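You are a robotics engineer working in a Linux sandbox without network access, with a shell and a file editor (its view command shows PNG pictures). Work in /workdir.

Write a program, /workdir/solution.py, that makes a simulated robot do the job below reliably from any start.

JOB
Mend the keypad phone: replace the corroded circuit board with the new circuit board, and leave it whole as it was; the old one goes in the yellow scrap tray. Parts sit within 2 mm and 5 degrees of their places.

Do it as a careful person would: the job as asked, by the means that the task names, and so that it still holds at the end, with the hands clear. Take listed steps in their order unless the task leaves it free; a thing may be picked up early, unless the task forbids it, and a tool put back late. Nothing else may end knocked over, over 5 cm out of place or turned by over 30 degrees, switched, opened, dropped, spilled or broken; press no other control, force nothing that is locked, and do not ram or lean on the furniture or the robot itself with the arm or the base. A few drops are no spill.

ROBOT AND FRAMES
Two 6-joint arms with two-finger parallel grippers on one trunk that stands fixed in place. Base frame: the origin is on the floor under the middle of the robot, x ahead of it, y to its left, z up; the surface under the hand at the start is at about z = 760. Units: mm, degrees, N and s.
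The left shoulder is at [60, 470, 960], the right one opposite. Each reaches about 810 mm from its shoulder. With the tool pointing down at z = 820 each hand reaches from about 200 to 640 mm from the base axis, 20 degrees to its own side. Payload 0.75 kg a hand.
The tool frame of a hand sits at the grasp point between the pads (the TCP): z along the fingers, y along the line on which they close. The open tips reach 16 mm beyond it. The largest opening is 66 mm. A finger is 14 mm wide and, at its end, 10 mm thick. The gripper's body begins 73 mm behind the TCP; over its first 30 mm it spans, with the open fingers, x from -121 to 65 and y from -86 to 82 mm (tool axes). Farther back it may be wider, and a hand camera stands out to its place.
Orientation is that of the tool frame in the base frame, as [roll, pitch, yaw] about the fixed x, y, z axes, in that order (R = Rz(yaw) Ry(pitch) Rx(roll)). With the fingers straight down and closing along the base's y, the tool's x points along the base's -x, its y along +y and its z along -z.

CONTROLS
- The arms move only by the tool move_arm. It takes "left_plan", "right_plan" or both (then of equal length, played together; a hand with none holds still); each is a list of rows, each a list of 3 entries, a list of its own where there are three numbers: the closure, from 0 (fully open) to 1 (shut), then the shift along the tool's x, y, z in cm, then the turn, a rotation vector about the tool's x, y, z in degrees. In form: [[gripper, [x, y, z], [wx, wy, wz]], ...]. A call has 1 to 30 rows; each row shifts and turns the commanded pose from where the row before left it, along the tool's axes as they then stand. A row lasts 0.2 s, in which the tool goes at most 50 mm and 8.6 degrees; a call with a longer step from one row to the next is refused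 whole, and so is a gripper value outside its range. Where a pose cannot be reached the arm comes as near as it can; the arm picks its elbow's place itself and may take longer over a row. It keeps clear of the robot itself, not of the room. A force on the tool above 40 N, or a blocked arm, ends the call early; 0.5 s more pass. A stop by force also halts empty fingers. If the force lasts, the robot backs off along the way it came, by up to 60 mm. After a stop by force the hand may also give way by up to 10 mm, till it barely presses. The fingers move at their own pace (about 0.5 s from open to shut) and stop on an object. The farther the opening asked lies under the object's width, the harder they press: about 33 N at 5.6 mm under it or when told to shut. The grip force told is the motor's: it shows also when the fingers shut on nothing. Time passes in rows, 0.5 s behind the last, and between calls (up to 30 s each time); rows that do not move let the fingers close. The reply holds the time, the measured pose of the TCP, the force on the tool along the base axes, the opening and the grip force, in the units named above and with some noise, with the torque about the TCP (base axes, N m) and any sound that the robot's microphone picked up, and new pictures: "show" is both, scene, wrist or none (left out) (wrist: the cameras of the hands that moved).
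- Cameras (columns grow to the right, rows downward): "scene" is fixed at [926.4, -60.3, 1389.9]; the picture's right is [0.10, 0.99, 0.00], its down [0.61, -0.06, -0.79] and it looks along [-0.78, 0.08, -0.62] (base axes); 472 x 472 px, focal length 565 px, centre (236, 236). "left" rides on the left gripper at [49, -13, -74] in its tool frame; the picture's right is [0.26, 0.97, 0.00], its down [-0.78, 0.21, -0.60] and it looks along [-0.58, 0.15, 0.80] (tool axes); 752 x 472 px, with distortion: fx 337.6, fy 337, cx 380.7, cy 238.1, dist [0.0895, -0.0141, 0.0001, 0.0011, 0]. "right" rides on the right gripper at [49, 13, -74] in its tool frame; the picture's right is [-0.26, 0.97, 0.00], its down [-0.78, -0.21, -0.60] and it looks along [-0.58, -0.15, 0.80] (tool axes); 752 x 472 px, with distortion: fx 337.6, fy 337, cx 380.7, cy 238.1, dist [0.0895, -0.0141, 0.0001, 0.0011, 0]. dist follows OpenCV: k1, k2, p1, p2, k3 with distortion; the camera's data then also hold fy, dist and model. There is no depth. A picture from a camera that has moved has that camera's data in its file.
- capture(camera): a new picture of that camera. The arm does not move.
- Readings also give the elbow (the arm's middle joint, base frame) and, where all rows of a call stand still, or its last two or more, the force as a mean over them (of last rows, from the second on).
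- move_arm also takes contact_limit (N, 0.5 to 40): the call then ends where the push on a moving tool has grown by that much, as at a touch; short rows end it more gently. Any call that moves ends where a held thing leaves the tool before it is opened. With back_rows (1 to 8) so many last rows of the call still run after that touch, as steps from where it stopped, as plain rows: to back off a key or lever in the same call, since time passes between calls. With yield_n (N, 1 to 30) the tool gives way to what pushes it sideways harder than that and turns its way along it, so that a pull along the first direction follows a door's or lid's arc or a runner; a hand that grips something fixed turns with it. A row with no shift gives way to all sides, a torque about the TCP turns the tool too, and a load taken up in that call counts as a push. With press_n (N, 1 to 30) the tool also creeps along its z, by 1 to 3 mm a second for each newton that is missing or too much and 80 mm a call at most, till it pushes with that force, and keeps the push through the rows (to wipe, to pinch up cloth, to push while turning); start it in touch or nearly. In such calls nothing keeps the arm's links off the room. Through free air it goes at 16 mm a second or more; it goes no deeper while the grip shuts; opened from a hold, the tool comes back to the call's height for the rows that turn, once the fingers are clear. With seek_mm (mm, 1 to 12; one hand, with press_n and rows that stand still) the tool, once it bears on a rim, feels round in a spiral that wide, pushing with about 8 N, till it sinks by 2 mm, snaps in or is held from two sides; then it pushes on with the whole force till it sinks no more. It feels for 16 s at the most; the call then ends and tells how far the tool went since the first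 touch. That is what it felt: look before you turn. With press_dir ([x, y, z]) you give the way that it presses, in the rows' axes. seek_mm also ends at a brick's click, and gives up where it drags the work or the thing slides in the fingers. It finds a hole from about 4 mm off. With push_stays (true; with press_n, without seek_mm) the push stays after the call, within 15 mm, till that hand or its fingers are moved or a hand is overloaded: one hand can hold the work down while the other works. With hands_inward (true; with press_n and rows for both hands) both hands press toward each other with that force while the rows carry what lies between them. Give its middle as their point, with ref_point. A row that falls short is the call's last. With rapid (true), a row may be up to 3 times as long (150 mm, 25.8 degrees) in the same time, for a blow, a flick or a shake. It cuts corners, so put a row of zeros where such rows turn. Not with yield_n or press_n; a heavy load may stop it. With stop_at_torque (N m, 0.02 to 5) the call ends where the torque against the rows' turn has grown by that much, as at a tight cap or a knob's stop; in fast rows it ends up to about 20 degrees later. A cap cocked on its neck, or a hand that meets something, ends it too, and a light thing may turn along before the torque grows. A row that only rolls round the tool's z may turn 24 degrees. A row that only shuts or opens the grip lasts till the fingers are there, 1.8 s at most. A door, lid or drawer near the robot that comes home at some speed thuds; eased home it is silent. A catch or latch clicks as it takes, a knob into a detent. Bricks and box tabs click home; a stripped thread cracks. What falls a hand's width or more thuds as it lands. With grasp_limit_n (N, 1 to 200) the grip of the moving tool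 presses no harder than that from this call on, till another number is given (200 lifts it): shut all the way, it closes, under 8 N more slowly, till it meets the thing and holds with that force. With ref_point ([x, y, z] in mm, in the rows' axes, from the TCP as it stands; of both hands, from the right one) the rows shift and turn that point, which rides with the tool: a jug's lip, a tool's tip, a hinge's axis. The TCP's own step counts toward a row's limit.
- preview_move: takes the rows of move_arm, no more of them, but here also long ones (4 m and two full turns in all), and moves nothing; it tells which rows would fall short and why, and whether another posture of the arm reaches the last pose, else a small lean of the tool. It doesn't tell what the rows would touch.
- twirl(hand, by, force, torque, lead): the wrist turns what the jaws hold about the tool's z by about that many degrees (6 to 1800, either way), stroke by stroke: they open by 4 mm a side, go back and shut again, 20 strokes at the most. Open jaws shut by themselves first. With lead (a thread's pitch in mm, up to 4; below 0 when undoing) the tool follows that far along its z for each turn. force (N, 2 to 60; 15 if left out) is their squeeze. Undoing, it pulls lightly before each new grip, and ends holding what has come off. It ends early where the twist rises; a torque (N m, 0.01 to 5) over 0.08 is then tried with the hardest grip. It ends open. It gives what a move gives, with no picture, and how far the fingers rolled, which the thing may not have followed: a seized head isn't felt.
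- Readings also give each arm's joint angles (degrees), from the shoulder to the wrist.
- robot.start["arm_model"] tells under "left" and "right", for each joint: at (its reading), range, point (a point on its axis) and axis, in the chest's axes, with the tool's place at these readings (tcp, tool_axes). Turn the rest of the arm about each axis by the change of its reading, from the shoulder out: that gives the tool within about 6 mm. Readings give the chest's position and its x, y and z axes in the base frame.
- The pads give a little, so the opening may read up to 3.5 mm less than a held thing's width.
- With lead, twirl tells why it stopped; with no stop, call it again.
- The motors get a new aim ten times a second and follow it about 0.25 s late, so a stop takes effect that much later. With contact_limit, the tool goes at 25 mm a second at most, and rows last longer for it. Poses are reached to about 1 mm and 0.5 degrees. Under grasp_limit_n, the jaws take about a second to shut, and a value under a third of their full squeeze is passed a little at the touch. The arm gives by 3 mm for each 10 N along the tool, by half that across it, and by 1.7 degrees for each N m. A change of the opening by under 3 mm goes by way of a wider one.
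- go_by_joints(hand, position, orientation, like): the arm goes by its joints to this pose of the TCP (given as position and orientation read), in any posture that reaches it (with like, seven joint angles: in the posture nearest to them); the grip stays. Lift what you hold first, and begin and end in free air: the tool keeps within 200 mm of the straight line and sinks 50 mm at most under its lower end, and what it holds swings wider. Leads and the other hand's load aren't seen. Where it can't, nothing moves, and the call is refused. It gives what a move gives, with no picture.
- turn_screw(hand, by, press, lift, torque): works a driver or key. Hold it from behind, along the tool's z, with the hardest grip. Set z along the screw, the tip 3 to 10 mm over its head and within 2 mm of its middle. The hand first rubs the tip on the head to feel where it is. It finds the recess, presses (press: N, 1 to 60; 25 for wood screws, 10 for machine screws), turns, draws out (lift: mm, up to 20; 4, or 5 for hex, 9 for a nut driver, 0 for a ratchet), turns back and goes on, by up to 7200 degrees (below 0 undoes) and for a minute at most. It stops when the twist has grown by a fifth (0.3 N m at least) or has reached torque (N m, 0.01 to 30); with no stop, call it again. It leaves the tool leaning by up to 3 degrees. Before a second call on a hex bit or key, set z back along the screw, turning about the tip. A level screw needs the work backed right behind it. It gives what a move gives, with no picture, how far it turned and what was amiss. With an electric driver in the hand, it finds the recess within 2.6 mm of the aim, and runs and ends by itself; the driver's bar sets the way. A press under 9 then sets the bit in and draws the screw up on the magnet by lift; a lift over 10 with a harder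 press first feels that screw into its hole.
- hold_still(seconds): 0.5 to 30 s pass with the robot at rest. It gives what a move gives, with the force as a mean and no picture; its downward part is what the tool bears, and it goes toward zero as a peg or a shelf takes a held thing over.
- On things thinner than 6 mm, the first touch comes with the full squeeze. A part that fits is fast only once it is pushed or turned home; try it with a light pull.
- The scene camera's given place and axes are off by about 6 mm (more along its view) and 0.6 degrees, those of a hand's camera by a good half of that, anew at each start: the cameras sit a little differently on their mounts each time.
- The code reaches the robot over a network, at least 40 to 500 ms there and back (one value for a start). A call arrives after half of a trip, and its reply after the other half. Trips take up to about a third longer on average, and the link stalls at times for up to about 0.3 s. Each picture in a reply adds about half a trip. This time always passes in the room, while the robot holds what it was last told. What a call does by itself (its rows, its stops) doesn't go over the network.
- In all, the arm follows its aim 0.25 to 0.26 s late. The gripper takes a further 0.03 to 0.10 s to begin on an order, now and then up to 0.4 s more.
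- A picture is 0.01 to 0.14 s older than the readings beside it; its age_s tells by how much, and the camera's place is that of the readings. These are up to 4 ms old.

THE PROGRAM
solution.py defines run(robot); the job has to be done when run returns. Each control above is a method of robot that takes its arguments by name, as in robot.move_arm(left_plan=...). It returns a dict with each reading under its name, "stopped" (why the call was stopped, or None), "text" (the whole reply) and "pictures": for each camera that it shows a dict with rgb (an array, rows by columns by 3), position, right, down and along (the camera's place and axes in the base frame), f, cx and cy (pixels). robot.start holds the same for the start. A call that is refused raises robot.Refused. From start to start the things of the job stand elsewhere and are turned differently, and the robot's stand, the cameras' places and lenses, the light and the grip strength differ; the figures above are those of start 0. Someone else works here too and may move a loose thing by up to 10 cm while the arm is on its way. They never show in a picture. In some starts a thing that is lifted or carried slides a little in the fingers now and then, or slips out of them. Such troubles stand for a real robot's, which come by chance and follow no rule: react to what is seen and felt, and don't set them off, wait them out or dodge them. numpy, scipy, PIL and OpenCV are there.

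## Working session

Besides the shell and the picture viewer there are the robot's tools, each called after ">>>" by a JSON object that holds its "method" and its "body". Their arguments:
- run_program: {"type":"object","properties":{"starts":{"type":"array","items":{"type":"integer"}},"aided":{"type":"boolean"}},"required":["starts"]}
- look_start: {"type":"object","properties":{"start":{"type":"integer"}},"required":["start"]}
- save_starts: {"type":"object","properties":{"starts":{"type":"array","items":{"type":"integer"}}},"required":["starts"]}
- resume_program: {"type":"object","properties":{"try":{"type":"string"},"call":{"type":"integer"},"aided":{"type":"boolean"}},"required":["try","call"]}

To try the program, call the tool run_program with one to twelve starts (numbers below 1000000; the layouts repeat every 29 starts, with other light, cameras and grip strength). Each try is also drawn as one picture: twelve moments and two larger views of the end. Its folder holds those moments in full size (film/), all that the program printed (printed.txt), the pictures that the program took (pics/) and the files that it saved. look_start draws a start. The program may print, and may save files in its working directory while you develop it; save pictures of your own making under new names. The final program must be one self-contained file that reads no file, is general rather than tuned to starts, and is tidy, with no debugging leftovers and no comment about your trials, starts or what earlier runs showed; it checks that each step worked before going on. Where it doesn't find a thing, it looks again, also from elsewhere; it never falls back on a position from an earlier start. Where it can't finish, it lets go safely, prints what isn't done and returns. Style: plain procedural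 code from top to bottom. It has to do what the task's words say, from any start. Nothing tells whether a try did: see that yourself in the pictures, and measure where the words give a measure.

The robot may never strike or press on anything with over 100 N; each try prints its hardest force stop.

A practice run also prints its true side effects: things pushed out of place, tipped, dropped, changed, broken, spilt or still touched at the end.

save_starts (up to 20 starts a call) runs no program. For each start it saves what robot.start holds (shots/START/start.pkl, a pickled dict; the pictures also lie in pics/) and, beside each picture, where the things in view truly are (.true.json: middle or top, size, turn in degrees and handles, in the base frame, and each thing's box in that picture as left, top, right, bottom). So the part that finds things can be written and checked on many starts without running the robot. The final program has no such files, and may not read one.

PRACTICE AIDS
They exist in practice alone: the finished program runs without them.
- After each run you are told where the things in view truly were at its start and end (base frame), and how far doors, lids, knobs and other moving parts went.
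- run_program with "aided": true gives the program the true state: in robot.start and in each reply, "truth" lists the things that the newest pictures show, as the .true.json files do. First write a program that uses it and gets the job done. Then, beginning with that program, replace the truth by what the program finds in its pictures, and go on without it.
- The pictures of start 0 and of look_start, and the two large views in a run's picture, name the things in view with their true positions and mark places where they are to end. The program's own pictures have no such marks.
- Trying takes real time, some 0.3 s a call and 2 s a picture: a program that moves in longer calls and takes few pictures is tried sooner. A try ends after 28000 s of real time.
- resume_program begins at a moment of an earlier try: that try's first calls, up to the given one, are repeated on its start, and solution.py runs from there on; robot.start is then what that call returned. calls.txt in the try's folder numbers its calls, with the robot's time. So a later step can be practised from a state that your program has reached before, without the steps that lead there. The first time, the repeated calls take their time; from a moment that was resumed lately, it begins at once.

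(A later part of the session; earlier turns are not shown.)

>>> {"method": "run_program", "body": {"starts": [28,33,31,36,37,38]}}

```text
start 28: the program ran to its end; ended at 1132 s after 203 calls; force stops 0; side effects: none; picture: runs/034_start28/film.png
truly, at the start (base frame, mm): new circuit board middle [333.0, 112.0, 772.0], turned -141.0 degrees; inner frame middle [350.0, -50.0, 792.0], turned -90.0 degrees; blue back cover middle [350.0, -50.0, 798.0], turned -90.0 degrees; yellow scrap tray top [350.0, -215.0, 764.0], turned -90.0 degrees; yellow scrap tray middle [350.0, -215.0, 771.0], turned -90.0 degrees; board rest middle [291.0, 95.0, 765.0], turned -59.0 degrees; charging plug middle [423.0, -380.0, 763.0], turned -90.0 degrees; keypad phone holder middle [350.0, -50.0, 774.0], turned -90.0 degrees; phone with a flat battery middle [550.0, -310.0, 764.0], turned 90.0 degrees; spare battery middle [565.0, -240.0, 763.0], turned -90.0 degrees; spare battery middle [565.0, -175.0, 763.0], turned -90.0 degrees; charging cable middle [391.0, -463.0, 763.0]; spare battery middle [565.0, -110.0, 763.0], turned -90.0 degrees
truly, at the end (base frame, mm): new circuit board middle [333.0, 112.0, 772.0], turned -141.0 degrees; keypad phone battery middle [404.0, -311.0, 764.0], turned -90.0 degrees; inner frame middle [401.0, -580.0, 765.0], turned 0.0 degrees; blue back cover middle [524.0, -398.0, 765.0], turned -90.0 degrees; corroded circuit board middle [351.0, -209.0, 767.0], turned -87.0 degrees; yellow scrap tray top [349.0, -206.0, 764.0], turned -90.0 degrees; yellow scrap tray middle [349.0, -206.0, 771.0], turned -90.0 degrees; charging plug middle [423.0, -380.0, 763.0], turned -90.0 degrees; charging cable middle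 [391.0, -463.0, 763.0]; board rest middle [291.0, 95.0, 765.0], turned -59.0 degrees; phone with a flat battery middle [550.0, -310.0, 764.0], turned 90.0 degrees; keypad phone holder middle [350.0, -50.0, 774.0], turned -90.0 degrees; spare battery middle [565.0, -240.0, 763.0], turned -90.0 degrees; spare battery middle [565.0, -175.0, 763.0], turned -90.0 degrees; bench charger middle [490.0, -610.0, 777.0], turned -90.0 degrees; spare battery middle [565.0, -110.0, 763.0], turned -90.0 degrees
truly, parts that move: warming plate key slides from 0 (shut) to 2 (open) mm: -0 at the start, -0 to -0 on the way, -0 at the end
no bare place is seen for the new board
no bare place is seen for the new board
no bare place is seen for the new board
no bare place is seen for the new board
no bare place is seen for the new board
no bare place is seen for the new board
no bare place is seen for the new board
no bare place is seen for the new board
no bare place is seen for the new board
no bare place is seen for the new board
no bare place is seen for the new board
no bare place is seen for the new board
no bare place is seen for the new board
no bare place is seen for the new board
the new board could not be moved to its place
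Not done: fit the new board and close the phone

start 33: the program ran to its end; ended at 667 s after 198 calls; force stops 0; side effects: none; picture: runs/034_start33/film.png
truly, at the start (base frame, mm): new circuit board middle [444.0, 224.0, 769.0], turned -42.0 degrees; inner frame middle [350.0, 50.0, 792.0], turned -90.0 degrees; blue back cover middle [350.0, 50.0, 798.0], turned -90.0 degrees; yellow scrap tray top [350.0, -115.0, 764.0], turned -90.0 degrees; yellow scrap tray middle [350.0, -115.0, 771.0], turned -90.0 degrees; keypad phone holder middle [350.0, 50.0, 774.0], turned -90.0 degrees; board rest middle [443.0, 170.0, 765.0], turned -110.0 degrees; spare battery middle [565.0, -75.0, 763.0], turned -90.0 degrees; spare battery middle [565.0, -10.0, 763.0], turned -90.0 degrees; charging plug middle [423.0, -280.0, 763.0], turned -90.0 degrees; spare battery middle [565.0, -140.0, 763.0], turned -90.0 degrees; phone with a flat battery middle [550.0, -210.0, 764.0], turned 90.0 degrees; charging cable middle [391.0, -363.0, 763.0]
truly, at the end (base frame, mm): inner frame middle [350.0, 49.0, 792.0], turned -90.0 degrees; blue back cover middle [350.0, 49.0, 798.0], turned -90.0 degrees; corroded circuit board middle [349.0, -115.0, 767.0], turned -90.0 degrees; yellow scrap tray top [350.0, -114.0, 764.0], turned -90.0 degrees; charging cable middle [391.0, -363.0, 763.0]; charging plug middle [423.0, -280.0, 763.0], turned -90.0 degrees; yellow scrap tray middle [350.0, -114.0, 771.0], turned -90.0 degrees; board rest middle [443.0, 170.0, 765.0], turned -110.0 degrees; bench charger middle [490.0, -510.0, 777.0], turned -90.0 degrees; keypad phone holder middle [350.0, 49.0, 774.0], turned -90.0 degrees; phone with a flat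 battery middle [550.0, -210.0, 764.0], turned 90.0 degrees; warming plate key middle [610.0, -440.0, 788.0], slid to -0.0 (shut 0.0, open 2.0); spare battery middle [565.0, -140.0, 763.0], turned -90.0 degrees
truly, parts that move: warming plate key slides from 0 (shut) to 2 (open) mm: -0 at the start, -0 to -0 on the way, -0 at the end
the left hand was stopped: stopped in row 22 (left hand): the held thing left the tool; the commanded pose is now the measured one
the left hand was stopped: stopped in row 9 (left hand): the held thing left the tool; the commanded pose is now the measured one
The phone is mended and the old board is in the tray.

start 31: the program ran to its end; ended at 496 s after 169 calls; force stops 0; side effects: none; picture: runs/034_start31/film.png
truly, at the start (base frame, mm): new circuit board middle [318.0, 139.0, 763.0], turned -88.0 degrees; inner frame middle [350.0, 50.0, 792.0], turned -90.0 degrees; blue back cover middle [350.0, 50.0, 798.0], turned -90.0 degrees; yellow scrap tray top [350.0, -115.0, 764.0], turned -90.0 degrees; yellow scrap tray middle [350.0, -115.0, 771.0], turned -90.0 degrees; board rest middle [350.0, 195.0, 765.0], turned -90.0 degrees; keypad phone holder middle [350.0, 50.0, 774.0], turned -90.0 degrees; charging plug middle [423.0, -280.0, 763.0], turned -90.0 degrees; spare battery middle [565.0, -75.0, 763.0], turned -90.0 degrees; spare battery middle [565.0, -140.0, 763.0], turned -90.0 degrees; spare battery middle [565.0, -10.0, 763.0], turned -90.0 degrees; phone with a flat battery middle [550.0, -210.0, 764.0], turned 90.0 degrees; charging cable middle [391.0, -363.0, 763.0]; finger cot box middle [690.0, 394.0, 778.0], turned -61.0 degrees; rubber band middle [734.0, 244.0, 761.0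]; spare parts box middle [690.0, 508.0, 793.0], turned -90.0 degrees
truly, at the end (base frame, mm): inner frame middle [350.0, 50.0, 792.0], turned -90.0 degrees; blue back cover middle [350.0, 50.0, 798.0], turned -90.0 degrees; corroded circuit board middle [350.0, -113.0, 767.0], turned -90.0 degrees; yellow scrap tray top [350.0, -115.0, 764.0], turned -90.0 degrees; charging cable middle [391.0, -363.0, 763.0]; charging plug middle [423.0, -280.0, 763.0], turned -90.0 degrees; board rest middle [348.0, 194.0, 765.0], turned -88.0 degrees; yellow scrap tray middle [350.0, -115.0, 771.0], turned -90.0 degrees; bench charger middle [490.0, -510.0, 777.0], turned -90.0 degrees; phone with a flat battery middle [550.0, -210.0, 764.0], turned 90.0 degrees; keypad phone holder middle [350.0, 50.0, 774.0], turned -90.0 degrees; warming plate key middle [610.0, -440.0, 788.0], slid to -0.0 (shut 0.0, open 2.0); spare battery middle [565.0, -140.0, 763.0], turned -90.0 degrees
truly, parts that move: warming plate key slides from 0 (shut) to 2 (open) mm: -0 at the start, -0 to -0 on the way, -0 at the end
The phone is mended and the old board is in the tray.

start 36: the program ran to its end; ended at 604 s after 191 calls; force stops 0; side effects: none; picture: runs/034_start36/film.png
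truly, at the start (base frame, mm): new circuit board middle [344.0, 179.0, 765.0], turned 91.0 degrees; inner frame middle [350.0, 50.0, 792.0], turned -90.0 degrees; blue back cover middle [350.0, 50.0, 798.0], turned -90.0 degrees; yellow scrap tray top [350.0, -115.0, 764.0], turned -90.0 degrees; yellow scrap tray middle [350.0, -115.0, 771.0], turned -90.0 degrees; keypad phone holder middle [350.0, 50.0, 774.0], turned -90.0 degrees; board rest middle [436.0, 218.0, 765.0], turned -98.0 degrees; spare battery middle [565.0, -75.0, 763.0], turned -90.0 degrees; spare battery middle [565.0, -140.0, 763.0], turned -90.0 degrees; spare battery middle [565.0, -10.0, 763.0], turned -90.0 degrees; phone with a flat battery middle [550.0, -210.0, 764.0], turned 90.0 degrees; charging cable middle [391.0, -363.0, 763.0]
truly, at the end (base frame, mm): inner frame middle [350.0, 50.0, 792.0], turned -90.0 degrees; blue back cover middle [350.0, 50.0, 798.0], turned -90.0 degrees; corroded circuit board middle [350.0, -113.0, 767.0], turned -89.0 degrees; yellow scrap tray top [350.0, -115.0, 764.0], turned -90.0 degrees; charging cable middle [391.0, -363.0, 763.0]; charging plug middle [423.0, -280.0, 763.0], turned -90.0 degrees; board rest middle [436.0, 218.0, 765.0], turned -98.0 degrees; yellow scrap tray middle [350.0, -115.0, 771.0], turned -90.0 degrees; bench charger middle [490.0, -510.0, 777.0], turned -90.0 degrees; keypad phone holder middle [350.0, 50.0, 774.0], turned -90.0 degrees; phone with a flat battery middle [550.0, -210.0, 764.0], turned 90.0 degrees; warming plate key middle [610.0, -440.0, 788.0], slid to -0.0 (shut 0.0, open 2.0); spare battery middle [565.0, -140.0, 763.0], turned -90.0 degrees
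truly, parts that move: warming plate key slides from 0 (shut) to 2 (open) mm: -0 at the start, -0 to -0 on the way, -0 at the end; short tweezers leg turns from 0 (shut) to 3 (open) degrees: -0 at the start, -0 to -0 on the way, -0 at the end
the fingers missed the battery
The phone is mended and the old board is in the tray.

start 37: the program ran to its end; ended at 641 s after 193 calls; force stops 0; side effects: none; picture: runs/034_start37/film.png
truly, at the start (base frame, mm): new circuit board middle [358.0, 191.0, 770.0], turned 53.0 degrees; inner frame middle [350.0, 50.0, 792.0], turned -90.0 degrees; blue back cover middle [350.0, 50.0, 798.0], turned -90.0 degrees; yellow scrap tray top [350.0, -115.0, 764.0], turned -90.0 degrees; yellow scrap tray middle [350.0, -115.0, 771.0], turned -90.0 degrees; keypad phone holder middle [350.0, 50.0, 774.0], turned -90.0 degrees; spare battery middle [565.0, -75.0, 763.0], turned -90.0 degrees; spare battery middle [565.0, -10.0, 763.0], turned -90.0 degrees; charging plug middle [423.0, -280.0, 763.0], turned -90.0 degrees; spare battery middle [565.0, -140.0, 763.0], turned -90.0 degrees; board rest middle [424.0, 179.0, 765.0], turned -65.0 degrees; phone with a flat battery middle [550.0, -210.0, 764.0], turned 90.0 degrees; charging cable middle [391.0, -363.0, 763.0]
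truly, at the end (base frame, mm): inner frame middle [350.0, 49.0, 792.0], turned -89.0 degrees; blue back cover middle [350.0, 49.0, 798.0], turned -90.0 degrees; corroded circuit board middle [349.0, -112.0, 767.0], turned -89.0 degrees; yellow scrap tray top [350.0, -115.0, 764.0], turned -90.0 degrees; charging cable middle [391.0, -363.0, 763.0]; charging plug middle [423.0, -280.0, 763.0], turned -90.0 degrees; board rest middle [424.0, 179.0, 765.0], turned -65.0 degrees; yellow scrap tray middle [350.0, -115.0, 771.0], turned -90.0 degrees; bench charger middle [490.0, -510.0, 777.0], turned -90.0 degrees; keypad phone holder middle [350.0, 49.0, 774.0], turned -90.0 degrees; phone with a flat battery middle [550.0, -210.0, 764.0], turned 90.0 degrees; warming plate key middle [610.0, -440.0, 788.0], slid to -0.0 (shut 0.0, open 2.0); spare battery middle [565.0, -140.0, 763.0], turned -90.0 degrees
truly, parts that move: warming plate key slides from 0 (shut) to 2 (open) mm: -0 at the start, -0 to -0 on the way, -0 at the end; short tweezers leg turns from 0 (shut) to 3 (open) degrees: -0 at the start, -0 to -0 on the way, -0 at the end
the left hand was stopped: stopped in row 9 (left hand): the held thing left the tool; the commanded pose is now the measured one
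the battery is not where it was
The phone is mended and the old board is in the tray.

start 38: the program ran to its end; ended at 1408 s after 410 calls; force stops 0; side effects: wk holder was pushed out of place; picture: runs/034_start38/film.png
truly, at the start (base frame, mm): new circuit board middle [375.0, 188.0, 763.0], turned 92.0 degrees; inner frame middle [450.0, -50.0, 792.0], turned -90.0 degrees; blue back cover middle [450.0, -50.0, 798.0], turned -90.0 degrees; yellow scrap tray top [450.0, -215.0, 764.0], turned -90.0 degrees; board rest middle [450.0, 95.0, 765.0], turned -90.0 degrees; keypad phone holder middle [450.0, -50.0, 774.0], turned -90.0 degrees; yellow scrap tray middle [450.0, -215.0, 771.0], turned -90.0 degrees; spare battery middle [665.0, -110.0, 763.0], turned -90.0 degrees; spare battery middle [665.0, -175.0, 763.0], turned -90.0 degrees; charging cable middle [491.0, -463.0, 763.0]
truly, at the end (base frame, mm): new circuit board middle [463.0, 38.0, 789.0], turned -100.0 degrees; keypad phone battery middle [447.0, 42.0, 797.0], turned -100.0 degrees; inner frame middle [463.0, 39.0, 791.0], turned -100.0 degrees; blue back cover middle [504.0, -122.0, 765.0], turned 115.0 degrees; corroded circuit board middle [451.0, -215.0, 767.0], turned -90.0 degrees; yellow scrap tray top [450.0, -216.0, 764.0], turned -90.0 degrees; yellow scrap tray middle [450.0, -216.0, 771.0], turned -90.0 degrees; charging plug middle [523.0, -380.0, 763.0], turned -90.0 degrees; charging cable middle [491.0, -464.0, 763.0]; board rest middle [458.0, 121.0, 765.0], turned -100.0 degrees; keypad phone holder middle [464.0, 38.0, 774.0], turned -100.0 degrees; phone with a flat battery middle [650.0, -310.0, 764.0], turned 90.0 degrees
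truly, parts that move: warming plate key slides from 0 (shut) to 2 (open) mm: -0 at the start, -0 to -0 on the way, -0 at the end
the right hand was stopped: stopped in row 20 (right hand): the held thing left the tool; the commanded pose is now the measured one
the new board is not where it was
the right hand was stopped: stopped in row 4 (right hand): the held thing left the tool; the commanded pose is now the measured one
the holder is not seen
the holder is not seen
the holder is not seen
the holder is not seen
the holder is not seen
the holder is not seen
the holder is not seen
the holder is not seen
the holder is not seen
the holder is not seen
the holder is not seen
the holder is not seen
the holder is not seen
the right hand was stopped: stopped in row 12 (right hand): the held thing left the tool; the commanded pose is now the measured one
no grasp suits the cover
the cover could not be moved to its place
Not done: fit the new board and close the phone
```

```bash
cd /workdir; cat tmp/t2.out; grep -n "" runs/034_start38/trace.txt | sed -n '60,200p' | cut -c1-200
```

```text
032_start40 2 right [423. -74.] new F 0.55 [574. 227. 762.]
033_start33 184 right [ 300. -361.] cov F 0.61 [ 603. -122.  760.] | bat F 0.81 [ 573. -120.  765.] | fra F 0.76 [ 589. -112.  750.] | new F 0.54 [ 583. -131.  776.]
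033_start29 13 right [ 361. -439.] cov T 1.18  | new F 0.44 [ 714. -376.  765.]
032_start46 19 right [ 471. -440.] cov F 0.83 [ 748. -523.  754.] | bat F 0.91 [ 494. -301.  757.] | new F 0.55 [ 587. -572.  766.]
033_start29 5 right [ 349. -332.] new F 0.69 [ 572. -115.  758.]
033_start33 141 right [428. -69.] cov F 0.80 [591. -64. 765.] | bat F 0.82 [ 578. -129.  773.] | fra F 0.52 [391.  67. 781.] | new F 0.57 [409.  35. 781.]
033_start29 77 right [ 215. -150.] cov T 1.20  | bat F 0.78 [ 557. -241.  767.] | fra F 0.82 [ 582. -241.  757.] | old F 0.75 [388. -15. 765.]
032_start46 17 right [ 333. -180.] cov T 1.23  | bat F 1.14 [ 380. -133.  753.] | new F 0.76 [ 662. -110.  764.]
033_start33 159 right [428. -69.] cov F 0.80 [597. -65. 761.] | bat T 1.08  | fra F 0.59 [ 577. -129.  757.] | new F 0.56 [661. 426. 758.]
033_start28 82 left [193. -35.] cov T 1.18  | bat F 0.82 [ 491. -395.  757.] | fra T 1.08  | old F 0.55 [351. -61. 764.] | new F 0.53 [ 493. -590.  752.]
033_start28 140 left [191. -32.] cov T 1.18  | bat F 0.80 [ 490. -395.  758.] | fra T 1.07  | old F 0.81 [ 682. -417.  760.] | new F 0.64 [ 506. -385.  765.]
032_start28 40 left [196. -52.] cov T 1.21  | bat F 0.80 [ 489. -394.  760.] | fra F 1.11 [ 519. -406.  753.] | old F 0.62 [ 517. -650.  768.] | new F 0.56 [ 508. -386.  764.]
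033_start33 63 left [385. 147.] cov F 0.71 [ 585. -125.  769.] | bat F 0.73 [580. -54. 763.] | fra F 1.06 [357. 101. 771.] | new T 1.06 
033_start33 180 left [435. 358.] cov F 0.30 [441. 180. 765.] | bat F 0.75 [470. 156. 757.] | fra F 0.36 [435. 236. 767.] | new T 1.18 
033_start33 170 left [254. 159.] cov F 0.95 [316. 138. 768.] | bat T 1.15  | fra F 0.76 [563. -55. 763.] | new F 0.58 [565. -50. 765.]
033_start28 67 left [199.  64.] cov T 1.21  | bat T 1.15  | fra T 1.07  | old F 0.94 [ 558. -179.  762.] | new T 1.13 
60: 42  274 l adjust [402.8 -13.2 857.   -3.4  -7.5 -54.8] F [-2.  2. -1.] o 66.1   hol 0.79/0.80 hol 0.79/0.80 [ 1.8 -0.8  1.4 -0.4  1.6 -3.1]
61: 43  279 l survey [ 289.5   98.5 1001.9   -0.2   -0.5  -58.5] F [ 1. -1.  1.] o 66.1   
62: 44  288 l look   [-42.4   2.5  96.1   0.1  -0.1   0.8] F [ 0.  1. -1.] o 48.0   new 0.85/0.79 new board moved 17 slope 0.3
63: 45  291 l take24 [-1.6  0.7 27.7  1.   0.6  0. ] F [0. 0. 1.] o 48.0   new 0.91/0.82 
64: 46  293 l take9  [-0.7 -0.1 10.   0.6  0.1  0. ] F [-1.  0. -1.] o 48.0   new 0.90/0.81 
65: 47  295 l take0  [1.7 1.3 1.7 0.  0.  0.1] F [-2.  2.  0.] o 48.0   new 0.85/0.79 
66: 48  296 l grip   [ 375.4  182.1  778.9   -1.2    0.9 -179.2] F [-1.  0.  1.] o 38.6   
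67: 49  299 l lift   [ 374.5  181.   795.1   -1.2    0.9 -179.2] F [-1.  2. -1.] o 38.6   new 0.75/0.67 [ 1.6  0.2  1.6 -0.4 -0.   0.5]
68:spot [325.   62.5] 90.0
69: 50  315 l lower  [-0.1 -0.7 -0.2 -0.1  0.5 -0.1] F [-1.  2.  0.] o 38.6 stopped in row 8 (  new 0.88/0.87 
70: 51  320 l look   [-31.2   1.9  55.7   0.1   0.3  -0.4] F [1. 0. 0.] o 48.0   new 0.86/0.82 res 0.64/0.73 new 0.86/0.82 new board moved 2 slope 0.5
71:PLAN new board seat right -20 0 direct 2.1 short 0.0
72: 52  331 r look   [-35.1   1.3  75.8   0.6   0.6  -0.4] F [-1. -4. -2.] o 48.0   new 0.95/0.90 res 0.86/0.94 new 0.95/0.90 new board moved 5 slope 0.7
73:!!! the new board is not where it was
74: 53  338 r survey [299.4  -3.1 997.1   1.7  -2.9  62.9] F [3. 4. 2.] o 65.8   new 0.17/0.05 
75:find new board [329.5  58.9]  new m1.20 0.94/0.89 [312.  136.3 757.1  -1.3   1.2  90.2]
76:PLAN new board seat left -12 0 table 4.8 short 0.0
77: 54  359 l survey [268.3  45.6 999.3   0.3   0.1 -63.7] F [0. 2. 0.] o 65.5   
78: 55  369 l look   [-41.   -0.7  80.1  -0.5   0.7   0. ] F [ 1. -2.  0.] o 47.6   new 0.79/0.72 new board moved 9 slope 0.7
79: 56  372 l take24 [ 0.5  0.5 24.1  0.5  0.5  0. ] F [-1.  1. -1.] o 47.6   new 0.95/0.77 
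80: 57  374 l take9  [ 0.  -1.5  8.9  0.1  0.1  0. ] F [ 1. -2.  0.] o 47.6   new 0.94/0.80 
81: 58  375 l take9  [ 0.6 -1.2  9.1  0.2 -0.1  0.3] F [0. 0. 0.] o 47.6   new 0.93/0.80 
82: 59  377 l take0  [ 0.7 -0.9  0.6  0.3 -0.1  0.3] F [0. 0. 0.] o 47.6   new 0.90/0.79 
83: 60  379 l grip   [310.6 132.3 777.2   0.7  -0.4  90.4] F [ 1. -1.  0.] o 40.7   
84: 61  381 l lift   [310.4 133.1 792.4   1.   -0.5  90.3] F [ 0.  0. -1.] o 40.7   new 0.93/0.75 [-0.   0.   0.5  0.1 -0.1  0.2]
85:spot [317.5  17.5] 90.0
86: 62  388 l lower  [ 1.4  1.6  0.3 -0.1 -0.5 -0.3] F [0. 0. 1.] o 39.8 stopped in row 6 (  new 0.94/0.80 
87: 63  393 l look   [-31.7  -3.2  55.1  -0.1   0.1  -0.7] F [-2.  2.  0.] o 48.0   new 0.86/0.80 new board moved 3 slope 0.5
88:PLAN new board seat right -20 0 direct 1.2 short 0.0
89: 64  403 r look   [-28.3   0.5  80.6   0.8  -0.1  -0.3] F [-2. -3.  0.] o 47.7   new 0.95/0.89 new board moved 10 slope 0.8
90: 65  406 r take24 [ 0.2 -0.3 20.4  0.   0.3 -0.1] F [1. 1. 0.] o 47.7   new 0.96/0.90 
91: 66  407 r take9  [ 0.5 -0.1  5.8 -0.1  0.4  0. ] F [ 1.  3. -1.] o 47.7   new 0.96/0.90 
92: 67  409 r take0  [ 0.7  0.1 -0.2 -0.1  0.1  0.1] F [0. 2. 0.] o 47.7   new 0.93/0.89 
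93: 68  411 r grip   [313.9  -9.5 776.6  -0.5   0.1  90.7] F [1. 2. 0.] o 40.8   
94: 69  413 r lift   [313.4  -9.8 790.   -0.5   0.4  90.7] F [ 1.  1. -1.] o 40.8   new 0.95/0.86 [ 0.7 -0.  -0.2 -0.   0.2  0.2]
95: 70  424 r seat8  [ 0.1  1.  10.5  0.1 -0.1 -0.1] F [-4. -4.  0.] o 40.8   new 0.94/0.76 hol 0.90/0.84 new 0.93/0.78 hol 0.94/0.79 
96: 71  426 r seat3  [-0.9  1.5  2.8  0.4  0.8  0.5] F [-2. -1.  1.] o 40.8   new 0.91/0.78 hol 0.92/0.78 
97: 72  428 r seat3  [ 0.3 -0.3 -0.5 -0.3 -0.5 -0.2] F [2. 4. 3.] o 40.8   new 0.89/0.77 hol 0.90/0.80 
98: 73  433 r look   [-32.    0.2  56.8  -0.8   0.9  -0.7] F [-1. -1.  0.] o 47.7   new 0.93/0.68 new board moved 2 slope 1.2
99: 74  433 r check  [ 0.6 -0.3 -1.1  0.5 -1.   0.4] F [-1. -1.  0.] o 47.7   hol 0.93/0.80 new board 0.7 [-0.3  0.1 -1.8 -2.2]
100:PLAN frame seat right -18 0 direct 0.0 short 0.0
101: 75  438 r look   [-37.4   6.6  82.2   1.1  -1.2  -0.1] F [ 0. -1. -1.] o 62.9   fra 0.95/0.79 frame moved 2 slope 1.3
102: 76  441 r take23 [-3.7 -0.6 22.3  0.2  0.6 -0.3] F [1. 1. 0.] o 62.9   fra 0.95/0.76 
103: 77  443 r take0  [-0.4 -0.4  1.8  0.   0.  -0.2] F [0. 0. 0.] o 62.9   fra 0.94/0.69 
104: 78  445 r take0  [ 0.  -0.2  1.4  0.  -0.1 -0.1] F [ 2.  0. -1.] o 62.9   fra 0.94/0.69 
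105: 79  446 r grip   [ 535.7 -438.5  784.2   -0.4    0.1   29.8] F [2. 0. 0.] o 50.9   
106: 80  449 r lift   [ 534.3 -439.7  797.5    0.     0.2   29.9] F [ 3.  0. -1.] o 50.9   fra 0.93/0.70 [-0.4 -0.1  1.5 -0.1  0.2  0. ]
107: 81  463 r seat8  [ 1.3 -1.2  7.4 -0.4 -0.1 -0.2] F [ 4.  4. -1.] o 50.9   fra 0.82/0.79 hol 0.90/0.82 fra 0.93/0.77 hol 0.86/0.79 
108:    heard: snap 465
109:!!! the right hand was stopped: stopped in row 4 (right hand): the held thing left the tool; the commanded pose is now the measured one
110: 82  472 r survey [389.9 -97.  998.1  -0.2   0.2  48.1] F [0. 1. 0.] o 66.1   
111:find frame [428.3 -55.9]  fra m0.17 0.23/0.38 [439.2 -88.4 759.8  -4.7   6.3  32.2]
112:find frame False  fra m0.97 0.90/0.76 [416.8 -58.8 773.3  -1.2   3.1  -0.8]
113:PLAN frame seat right 18 180 table 7.4 short 0.3
114: 83  492 r survey [ 445.8 -406.  1001.1    0.8   -0.2    9.9] F [ 0.  0. -1.] o 66.1   
115: 84  498 r survey [ 356.4 -450.7  998.3    0.6   -0.4    3.4] F [-1.  0. -1.] o 66.1   
116: 85  508 r look   [ 22.8  -7.4  73.3  -0.4   1.7 179.2] F [-3. -4. -1.] o 62.4   fra 0.74/0.57 frame moved 22 slope 0.7
117:PLAN frame seat right -18 0 direct 1.0 short 0.9
118: 86  516 r look   [-32.3   5.9  81.1   0.2  -1.3   0.5] F [ 2.  2. -1.] o 62.4   fra 0.95/0.79 frame moved 9 slope 1.4
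119: 87  518 r take23 [-0.9 -1.1 17.7 -0.3  1.2 -0.1] F [-1. -1.  0.] o 62.4   fra 0.94/0.78 
120: 88  520 r take0  [ 0.6 -1.6 -0.1 -0.4  0.2 -0.2] F [-1. -2. -1.] o 62.4   fra 0.93/0.75 
121:    heard: pop 522
122: 89  522 r grip   [410.7 -57.1 807.1   0.    0.3  -0.4] F [1. 1. 0.] o 51.2   
123: 90  524 r lift   [409.7 -58.3 822.2   0.    0.3  -0.5] F [2. 4. 0.] o 51.2   fra 0.94/0.79 [ 0.3 -0.3  0.1 -0.3  0.2 -0.6]
124: 91  528 r seat8  [ 0.6  0.6 10.4  0.   0.   0. ] F [-2. -3. -1.] o 51.2   fra 0.93/0.76 hol 0.85/0.84 fra 0.93/0.78 hol 0.88/0.80 
125: 92  530 r seat3  [0.  0.2 4.  0.  0.1 0. ] F [2. 1. 0.] o 51.2   fra 0.95/0.79 hol 0.88/0.74 
126: 93  536 r look   [-33.7   1.   58.6   0.1  -1.   -0.2] F [3. 4. 1.] o 63.3   fra 0.73/0.77 frame moved 5 slope 0.8
127: 94  536 r check  [-0.8 -0.1  1.9  0.1  0.7  0. ] F [3. 4. 1.] o 63.3   hol 0.92/0.82 frame 0.8 [1.1 1.1 2.6 2.6]
128:    heard: snap 542
129: 95  545 r press  [-0.8  1.6 -1.2  0.2 -0.1  0.1] F [-4. -4. -1.] o 26.4 stopped in row 2 (  
130: 96  551 r press  [ 1.1 -0.5 -1.5  0.1 -0.2 -0.2] F [-2. -3.  0.] o 26.3 stopped in row 9 (  
131:    heard: pop 553
132:    heard: snap 560
133: 97  561 r press  [ 2.5  2.3  1.1  0.2 -0.1  0. ] F [-5. -5.  0.] o 26.4 stopped in row 2 (  
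134: 98  566 r look   [-38.5  -3.4  47.3  -0.6   0.5  -0.1] F [3. 4. 0.] o 63.6   fra 0.91/0.77 frame moved 2 slope 0.2
135: 99  566 r check  [-0.3  0.   0.5 -0.1  0.3  0.1] F [3. 4. 0.] o 63.6   hol 0.90/0.83 frame 0.4 [0.2 0.1 0.7 0.8]
136:PLAN battery seat right 0 0 direct 0.0 short 0.0
137:100  571 r look   [-34.8  -7.9  80.    2.3 -13.   -0.2] F [1. 2. 0.] o 50.5   bat 0.87/0.94 tra 0.88/0.67 bat 0.87/0.93 battery moved 8 slope 13.3
138:101  574 r take23 [-6.7  2.4 24.3 -0.2  0.5  1. ] F [3. 2. 1.] o 50.5   bat 0.90/0.89 
139:102  576 r take0  [-0.4 -0.1 -0.7  0.   0.3 -0.2] F [3. 1. 0.] o 50.5   bat 0.91/0.87 
140:103  578 r grip   [ 416.1 -131.9  787.4    9.8   11.2 -100.9] F [1. 1. 0.] o 38.9   
141:104  580 r lift   [ 415.6 -132.3  804.3    9.9   11.2 -101.1] F [1. 1. 0.] o 38.9   bat 0.91/0.72 [-0.4 -0.1 -0.9 -0.   0.3 -0.3]
142:105  587 r seat8  [-2.1 -1.   9.2  0.2  0.3 -0.2] F [2. 1. 0.] o 38.9   bat 0.86/0.84 hol 0.91/0.84 bat 0.89/0.84 hol 0.94/0.84 
143:106  589 r seat3  [-0.6 -1.   2.4 -0.1  0.2 -0.1] F [-3. -3. -2.] o 38.9   bat 0.91/0.82 hol 0.92/0.82 
144:107  591 r seat3  [ 0.2  0.   4.   0.1  0.1 -0.1] F [-2. -3. -1.] o 38.9   bat 0.91/0.81 hol 0.94/0.83 
145:108  596 r look   [-20.8   2.8  57.8   0.1  -0.1   0.1] F [-1. -1. -1.] o 50.1   bat 0.90/0.78 battery moved 6 slope 0.0
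146:109  596 r check  [ 0.5 -0.1  0.  -0.2 -0.1  0. ] F [-1. -1. -1.] o 50.1   hol 0.92/0.85 battery 0.5 [ 0.2  0.  -0.1  0. ]
147:PLAN cover seat right -18 0 direct 0.0 short 0.0
148:110  601 r look   [-46.7  -3.9  87.    0.6  -0.2   0.7] F [-2.  0. -1.] o 64.0   cov 0.94/0.85 tra 0.52/0.22 cover moved 9 slope 0.2
149:111  604 r take24 [ 0.  -0.8 24.1  0.7 -0.2  0. ] F [-2. -1.  0.] o 64.0   cov 0.93/0.83 
150:112  606 r take0  [ 1.4  0.9 -1.8  0.1  0.  -0.4] F [-1. -2.  0.] o 64.0   cov 0.91/0.78 
151:113  608 r grip   [ 386.8 -317.8  780.8    0.     0.    -0.6] F [-1. -1.  0.] o 52.6   
152:114  610 r lift   [ 385.7 -318.6  795.2   -0.1    0.2   -0.6] F [ 2.  0. -1.] o 52.6   cov 0.91/0.77 [ 1.3 -0.1 -1.9  0.2 -0.  -0.2]
153:    heard: pop 617
154:!!! the holder is not seen
155:115  641 r lower  [ 1.4  1.8  4.3  0.4 -0.6 -0.2] F [0. 1. 5.] o 52.3 stopped in row 11   cov 0.77/0.69 hol 0.12/0.54 
156:116  642 r lower  [ 2.2  1.5  4.1  0.4 -0.7 -0.3] F [ 1. -1.  4.] o 52.3 stopped in row 3 (  
157:117  644 r lower  [ 0.4  2.1  3.6  0.4 -0.1 -0.3] F [-1.  0.  4.] o 52.3 stopped in row 3 (  
158:PLAN cover seat right -18 0 direct 0.0 short 0.0
159:118  651 r look   [-40.2  -1.4  85.9   1.4  -1.3   1.5] F [-3.  0. -1.] o 64.3   cov 0.94/0.85 cover moved 3 slope 1.9
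160:119  654 r take24 [-2.2 -1.1 23.2 -0.1  0.7 -0.1] F [1. 0. 0.] o 64.3   cov 0.93/0.81 
161:120  656 r take0  [ 1.1 -0.3 -2.   0.1  0.1 -0.1] F [ 1.  0. -1.] o 64.3   cov 0.89/0.75 
162:121  657 r grip   [ 544.3 -439.9  782.6   -1.6   -0.1   28.5] F [2. 0. 0.] o 52.2   
163:122  660 r lift   [ 543.5 -440.   796.1   -1.6   -0.1   28.5] F [1. 0. 0.] o 52.2   cov 0.90/0.73 [ 1.  -0.1 -2.1  0.2  0.2 -0.1]
164:!!! the holder is not seen
165:123  690 r lower  [ 0.   3.8  4.7  1.  -0.2 -0.2] F [0. 0. 0.] o 52.2 stopped in row 10   cov 0.78/0.64 hol 0.28/0.42 
166:124  692 r lower  [ 0.2  4.2  4.7  0.7 -0.1 -0.1] F [-1.  1.  2.] o 52.2 stopped in row 3 (  
167:125  693 r lower  [ 0.8  3.9  4.7  0.6 -0.2 -0.1] F [-2. -1.  2.] o 52.2 stopped in row 2 (  
168:PLAN cover seat right -18 0 direct 0.0 short 0.0
169:126  700 r look   [-36.4  -1.4  85.3   1.1  -1.    0. ] F [2. 0. 0.] o 64.1   cov 0.94/0.86 cover moved 3 slope 1.7
170:127  702 r take24 [ 1.7 -2.5 21.2 -0.1  1.5 -0.4] F [ 2.  1. -1.] o 64.1   cov 0.89/0.81 
171:128  704 r take9  [ 0.2  0.5  9.4  0.1 -0.2  0. ] F [ 0. -1. -2.] o 64.1   cov 0.90/0.77 
172:129  706 r take0  [-0.4  0.9 -0.3  0.2  0.   0. ] F [-1.  0. -1.] o 64.1   cov 0.91/0.73 
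173:130  708 r grip   [ 536.5 -440.1  784.4   -1.1   -0.5   29.8] F [1. 0. 1.] o 52.0   
174:131  710 r lift   [ 533.9 -439.5  797.2   -1.1   -0.3   29.9] F [3. 0. 0.] o 52.0   cov 0.89/0.72 [-0.6 -0.  -0.5  0.4  0.2  0.3]
175:!!! the holder is not seen
176:132  743 r lower  [ 2.5  0.6  4.5  0.5 -0.8 -0.3] F [-1. -1.  3.] o 52.0 stopped in row 12   cov 0.78/0.64 hol 0.28/0.43 
177:133  744 r lower  [ 3.3  0.2  4.2  0.3 -1.  -0.3] F [0. 1. 6.] o 52.0 stopped in row 1 (  
178:134  746 r lower  [ 1.4  1.2  4.8  0.7 -0.4 -0.3] F [-3.  0.  1.] o 52.0 stopped in row 3 (  
179:PLAN cover seat right -18 0 direct 0.0 short 0.0
180:135  752 r look   [-34.7  -0.7  86.1   1.5  -1.1   0.2] F [3. 0. 0.] o 64.2   cov 0.92/0.85 cover moved 2 slope 1.8
181:136  755 r take24 [-0.9 -2.2 23.2  0.   0.5 -0.3] F [ 0. -1.  1.] o 64.2   cov 0.93/0.82 
182:137  757 r take0  [ 0.7 -2.   0.6 -0.5  0.6 -0.1] F [-3.  0. -1.] o 64.2   cov 0.90/0.73 
183:138  759 r take0  [ 0.2  0.4  0.2  0.3 -0.1  0.1] F [-1.  0.  0.] o 64.2   cov 0.85/0.75 
184:139  760 r grip   [ 540.6 -441.   785.    -1.1    0.    30. ] F [0. 0. 0.] o 52.3   
185:140  763 r lift   [ 539.3 -440.8  798.8   -1.     0.1   29.9] F [-1.  0. -1.] o 52.3   cov 0.91/0.73 [ 0.1 -0.   0.2  0.5 -0.   0.2]
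186:!!! the holder is not seen
187:141  794 r lower  [-2.3  1.3  7.2  0.2  0.5  0.1] F [2. 0. 0.] o 52.3 stopped in row 7 (  cov 0.88/0.68 hol 0.15/0.52 
188:142  796 r lower  [-1.5  0.6  3.5  0.   0.3  0.2] F [-2.  1.  4.] o 52.3 stopped in row 5 (  
189:PLAN cover seat right -18 0 direct 0.0 short 0.0
190:143  803 r look   [-35.5  -2.2  87.2   0.7  -1.3   0.1] F [ 0.  0. -2.] o 64.6   cov 0.92/0.86 cover moved 2 slope 1.4
191:144  806 r take24 [-3.3  0.4 23.   0.3  0.6  0. ] F [1. 0. 0.] o 64.6   cov 0.93/0.82 
192:145  808 r take0  [ 1.  -1.6 -0.1  0.  -0.1 -0.2] F [2. 0. 0.] o 64.6   cov 0.89/0.74 
193:146  809 r grip   [ 539.2 -443.8  785.    -1.2   -0.1   29.9] F [2. 0. 0.] o 52.3   
194:147  812 r lift   [ 538.2 -444.   799.2   -1.2    0.1   29.9] F [ 1.  0. -1.] o 52.3   cov 0.91/0.73 [ 0.9 -0.1 -0.1  0.4 -0.1 -0.1]
195:!!! the holder is not seen
196:148  844 r lower  [-0.8 -0.4  4.2  0.5  0.2 -0.3] F [-2.  0.  2.] o 52.3 stopped in row 9 (  cov 0.88/0.69 hol 0.32/0.50 
197:149  845 r lower  [-0.5 -0.9  3.8  0.3  0.1 -0.3] F [-2.  0.  3.] o 52.3 stopped in row 2 (  
198:PLAN cover seat right -18 0 direct 0.0 short 0.0
199:150  852 r look   [-37.   -1.5  87.2   1.1  -1.3   0.2] F [2. 0. 0.] o 64.2   cov 0.92/0.86 cover moved 2 slope 1.6
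200:151  855 r take24 [-3.3  0.7 21.1  0.4  0.8 -0.3] F [-1.  2.  0.] o 64.2   cov 0.93/0.81 
```

View /workdir/runs/034_start38/film.png

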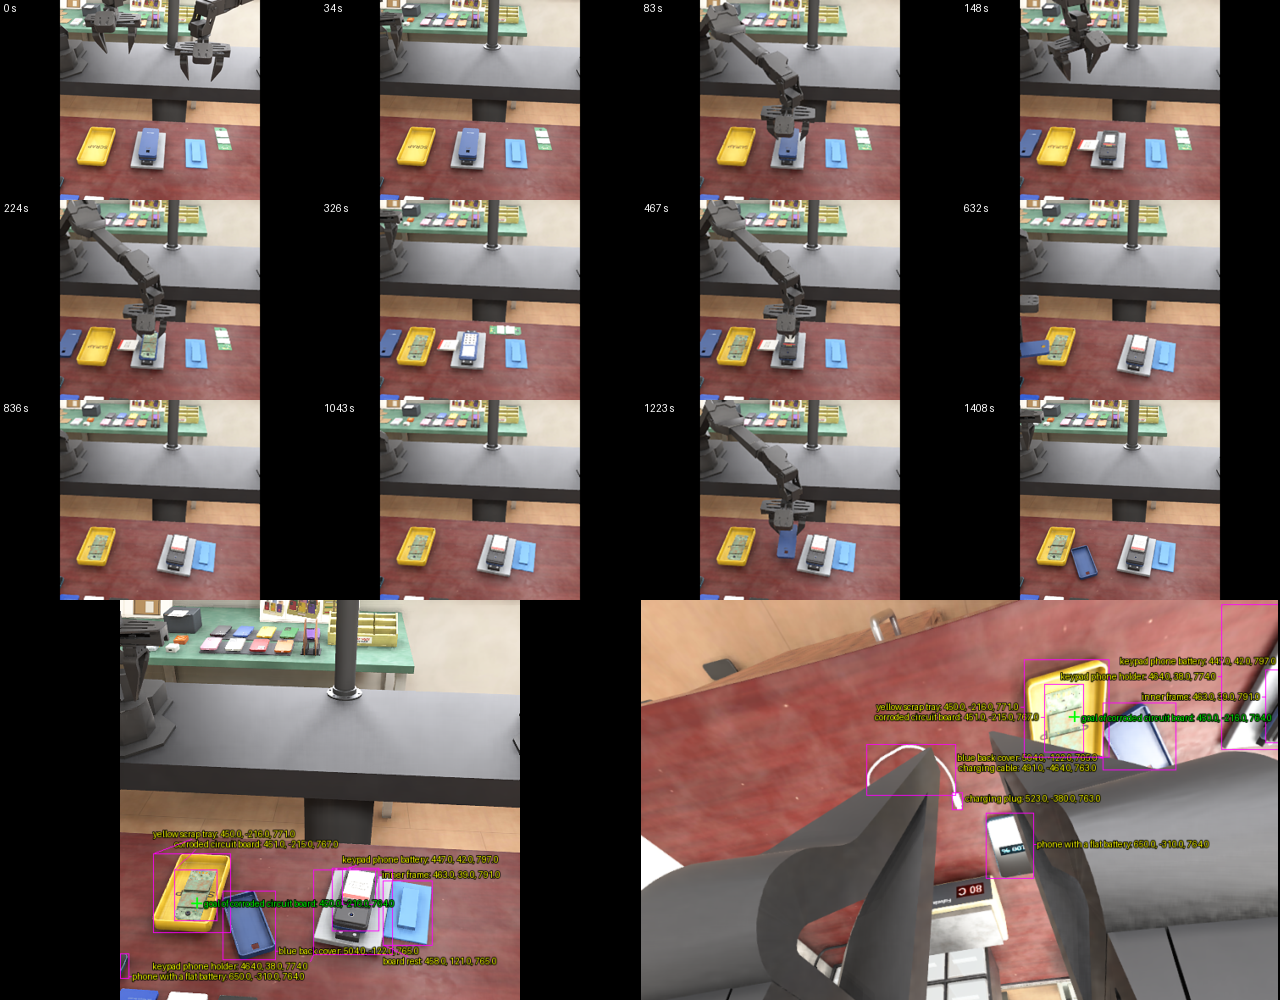

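```bash
cd /workdir; ls runs/034_start38 runs/034_start38/film; grep -n "" runs/034_start38/calls.txt | sed -n '168,190p' | cut -c1-250; grep -n "" runs/034_start38/trace.txt | sed -n '1,60p' | cut -c1-200
```

```text
runs/034_start38:
calls.txt
film
film.png
log.pkl
pics
printed.txt
solution.py
trace.txt

runs/034_start38/film:
00_0s.png
01_34s.png
02_83s.png
03_148s.png
04_224s.png
05_326s.png
06_467s.png
07_632s.png
08_836s.png
09_1043s.png
10_1223s.png
11_1408s.png
168:168 591.2 s move_arm
169:169 593.0 s move_arm
170:170 595.1 s move_arm
171:171 596.5 s move_arm
172:172 601.0 s move_arm
173:173 603.8 s move_arm
174:174 606.1 s move_arm
175:175 607.6 s move_arm
176:176 610.1 s move_arm
177:177 617.0 s move_arm
178:178 620.6 s move_arm
179:179 632.0 s move_arm
180:180 637.6 s move_arm
181:181 640.9 s move_arm
182:182 642.4 s move_arm
183:183 644.0 s move_arm
184:184 645.4 s move_arm
185:185 647.5 s move_arm
186:186 649.5 s move_arm
187:187 651.4 s move_arm
188:188 653.7 s move_arm
189:189 655.9 s move_arm
190:190 657.4 s move_arm
1:mount left [ 1.5  2.9  3.5  0.1 -0.2 -0.4] [0.1 0.3 1.1]
2:mount right [-0.7  1.2  0.2 -0.2 -0.   0.3] [0.1 0.1 0.6]
3:find holder False  hol m1.20 0.95/0.84 [433.4 -56.  764.3  -0.4   1.   -0.3]
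4:find tray False  tra m1.15 0.93/0.79 [ 433.7 -220.9  763.1   -0.6    2.6   -0.8]
5:find new board False  new m1.16 0.91/0.85 [ 369.3  180.   771.6   -1.8    1.7 -178.4]
6:PLAN cover aside right 0 0 table 5.7 short 0.0
7:  0   45 r adjust [ 377.5 -100.6  932.9    2.8    2.1   48.9] F [ 0. -1.  1.] o 66.2   res m1.20 0.94/0.90 hol 0.40/0.30 hol m1.15 0.95/0.70 hol 0.40/0.30 hol m1.15 0.95/0.70 [-0.3 -4.6  7.6  3.6 -2
8:  1   58 r adjust [407.8 -85.9 870.6   0.    0.2  48.5] F [0. 0. 0.] o 66.2   hol 0.94/0.65 hol 0.94/0.65 [-0.4 -4.6  8.2  3.7 -2.8 -1.7]
9:  2   64 r survey [ 254.9 -239.4 1002.5    0.2   -0.4   49.3] F [1. 1. 1.] o 66.2   
10:  3   70 r survey [ 337.5 -352.1 1001.     0.5   -0.3   22.9] F [-1.  0. -1.] o 66.2   
11:  4   77 r look   [-35.9  -1.   79.3  -1.1   0.1  -0.2] F [-1. -2. -1.] o 66.2   hol 0.95/0.80 cover moved 0 slope 0.0
12:  5   81 r take24 [-1.3 -2.7 24.1  0.3 -0.2 -0.2] F [-4. -4. -1.] o 66.2   hol 0.95/0.82 
13:  6   83 r take9  [ 0.3 -0.8  5.5 -0.1  0.2  0.1] F [-1. -1.  0.] o 66.2   hol 0.94/0.81 
14:  7   85 r take0  [ 1.2 -0.7 -0.1  0.  -0.2  0.1] F [-4. -3. -1.] o 66.2   hol 0.94/0.79 
15:  8   87 r grip   [430.3 -55.7 815.7   0.2  -0.4  -0.3] F [0. 1. 2.] o 52.4   
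16:    heard: pop 90
17:  9   90 r lift   [432.8 -53.  834.5   0.5  -0.6  -0.3] F [-4. -4. -1.] o 52.4   cov 0.91/0.69 [ 1.3 -0.   0.2  0.1 -0.  -0. ]
18:spot [ 395. -325.] 0.0
19: 10  103 r lower  [ 1.2  2.5  2.3  1.  -0.5  0.2] F [-1.  0.  4.] o 52.4 stopped in row 8 (  cov 0.91/0.78 
20: 11  108 r look   [-33.2   2.8  59.3  -0.4   0.1  -0.2] F [ 1.  0. -1.] o 64.4   cov 0.94/0.84 tra 0.70/0.34 cov 0.94/0.84 cover moved 6 slope 0.4
21:PLAN battery aside right 0 0 table 4.9 short 0.0
22: 12  116 r survey [ 364.6 -415.4 1000.1    0.1   -0.1   10.1] F [ 0.  0. -1.] o 64.4   
23: 13  123 r look   [-22.5   2.4  86.4  -0.4  -0.3   0.1] F [-3. -3. -1.] o 50.6   hol 0.96/0.85 battery moved 0 slope 0.0
24: 14  127 r take23 [-1.  -2.6 17.1 -0.7  0.3  0.2] F [-1.  0. -1.] o 50.6   hol 0.95/0.86 
25: 15  129 r take8  [0.2 0.3 5.9 0.  0.4 0.1] F [0. 0. 0.] o 50.6   hol 0.95/0.86 
26: 16  131 r take0  [ 1.2  0.  -1.2  0.1 -0.1  0. ] F [ 2.  2. -1.] o 50.6   hol 0.95/0.86 
27: 17  132 r grip   [413.7 -56.4 812.9   0.1  -0.1  -0.3] F [1. 1. 0.] o 38.7   
28: 18  135 r lift   [412.9 -56.9 827.2   0.    0.1  -0.4] F [2. 3. 0.] o 38.7   bat 0.89/0.81 [ 1.1 -0.2 -1.  -0.1  0.3 -0.1]
29:spot [ 412.5 -405. ] 0.0
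30:!!! the right hand was stopped: stopped in row 20 (right hand): the held thing left the tool; the commanded pose is now the measured one
31: 19  148 r survey [ 374.5 -144.   997.3   -0.1    0.1   46.1] F [3. 3. 2.] o 65.8   
32:find battery [ 413.6 -104.9]  bat m1.12 0.89/0.88 [ 418.7 -127.6  762.5    6.4    8.5 -101.2]
33: 20  156 r look   [  6.8   0.3  48.8 -20.8  -3.1 178.1] F [-1.  0.  0.] o 49.8   bat 0.90/0.80 tra 0.65/0.66 bat 0.90/0.80 battery moved 7 slope 13.3
34:PLAN frame aside right -18 0 table 4.9 short 0.0
35: 21  164 r survey [ 455.2 -448.9 1001.4    0.9   -0.1    3.2] F [-2.  0. -1.] o 65.7   
36: 22  170 r survey [ 369.1 -458.9 1000.9    0.4   -0.5    2. ] F [0. 1. 0.] o 65.7   
37: 23  176 r survey [ 481.  -432.5 1001.2    0.1    0.3    4.8] F [-2. -1. -1.] o 65.7   
38: 24  183 r look   [-31.2  -0.7  82.9  -0.9  -0.1   0. ] F [-3. -3. -1.] o 65.7   hol 0.95/0.80 frame moved 0 slope 0.0
39: 25  187 r take23 [-1.2 -0.6 18.2 -0.5  0.1 -0.2] F [-3. -2.  0.] o 65.7   hol 0.94/0.80 
40: 26  189 r take0  [ 0.8  0.5 -1.2  0.   0.2  0.2] F [0. 0. 0.] o 65.7   hol 0.93/0.76 
41:    heard: pop 191
42: 27  191 r grip   [412.4 -55.8 805.9  -0.1   0.2  -0.1] F [-2. -2.  0.] o 51.0   
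43: 28  194 r lift   [413.1 -55.1 822.2   0.    0.1  -0.1] F [3. 3. 0.] o 51.0   fra 0.95/0.80 [ 0.8 -0.1 -1.1 -0.3  0.1  0.2]
44:spot [ 547.5 -432.5] 29.999999999999996
45: 29  208 r lower  [ 3.1  1.2  3.3  0.6 -0.9 -0.2] F [-1.  0.  2.] o 51.0 stopped in row 6 (  fra 0.92/0.72 
46: 30  213 r look   [-34.9  -0.3  58.    0.5  -0.6  -0.3] F [1. 0. 0.] o 63.2   fra 0.95/0.78 frame moved 3 slope 0.6
47:PLAN old board tray right -20 0 direct 0.8 short 0.0
48: 31  218 r look   [-30.5  -1.7  85.4  -0.8  -0.4   0. ] F [2. 3. 1.] o 48.1   hol 0.95/0.77 old board moved 0 slope 0.0
49: 32  222 r take24 [ 0.1 -0.5 19.  -0.3  0.1  0.1] F [4. 4. 0.] o 48.1   hol 0.91/0.71 
50: 33  224 r take9  [ 0.7  0.   8.  -0.1 -0.1  0.1] F [-1. -1. -1.] o 48.1   hol 0.91/0.68 
51: 34  226 r take0  [0.1 0.1 0.8 0.  0.1 0.1] F [ 0.  0. -1.] o 48.1   hol 0.90/0.63 
52: 35  227 r grip   [409.7 -56.2 803.7   0.   -0.1  -0.2] F [1. 1. 0.] o 38.8   
53: 36  230 r lift   [408.6 -57.5 818.8  -0.1   0.1  -0.2] F [-2. -2.  0.] o 38.8   old 0.84/0.70 [ 0.1  0.2  1.1 -0.1 -0.2  0. ]
54: 37  239 r tray   [-8.6  4.9 45.5  1.6 -3.6 -0.4] F [ 1.  0. -1.] o 38.8   old 0.92/0.64 tra 0.88/0.81 
55: 38  241 r tray   [-0.7 -0.6 31.8  0.6 -0.2  0.3] F [-3. -3.  0.] o 38.8   old 0.91/0.78 tra 0.89/0.82 
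56: 39  245 r lower  [ 1.5  1.   2.9  0.8 -0.5  0.1] F [0. 0. 3.] o 38.8 stopped in row 13   
57: 40  250 r look   [-33.7   2.   58.8  -0.4   0.4   0.1] F [2. 1. 0.] o 48.0   old 0.92/0.79 tra 0.92/0.51 old 0.92/0.79 old board moved 4 slope 0.5
58:PLAN new board seat left -20 0 table 4.6 short 0.0
59: 41  263 l adjust [369.4  -0.8 922.8  -2.9  -5.7 -60. ] F [ 0.  0. -2.] o 66.1   hol 0.41/0.29 hol m1.02 0.78/0.82 hol 0.41/0.29 hol m1.02 0.78/0.82 [ 1.7 -0.5  0.8 -0.   1.8 -3.4]
60: 42  274 l adjust [402.8 -13.2 857.   -3.4  -7.5 -54.8] F [-2.  2. -1.] o 66.1   hol 0.79/0.80 hol 0.79/0.80 [ 1.8 -0.8  1.4 -0.4  1.6 -3.1]
```

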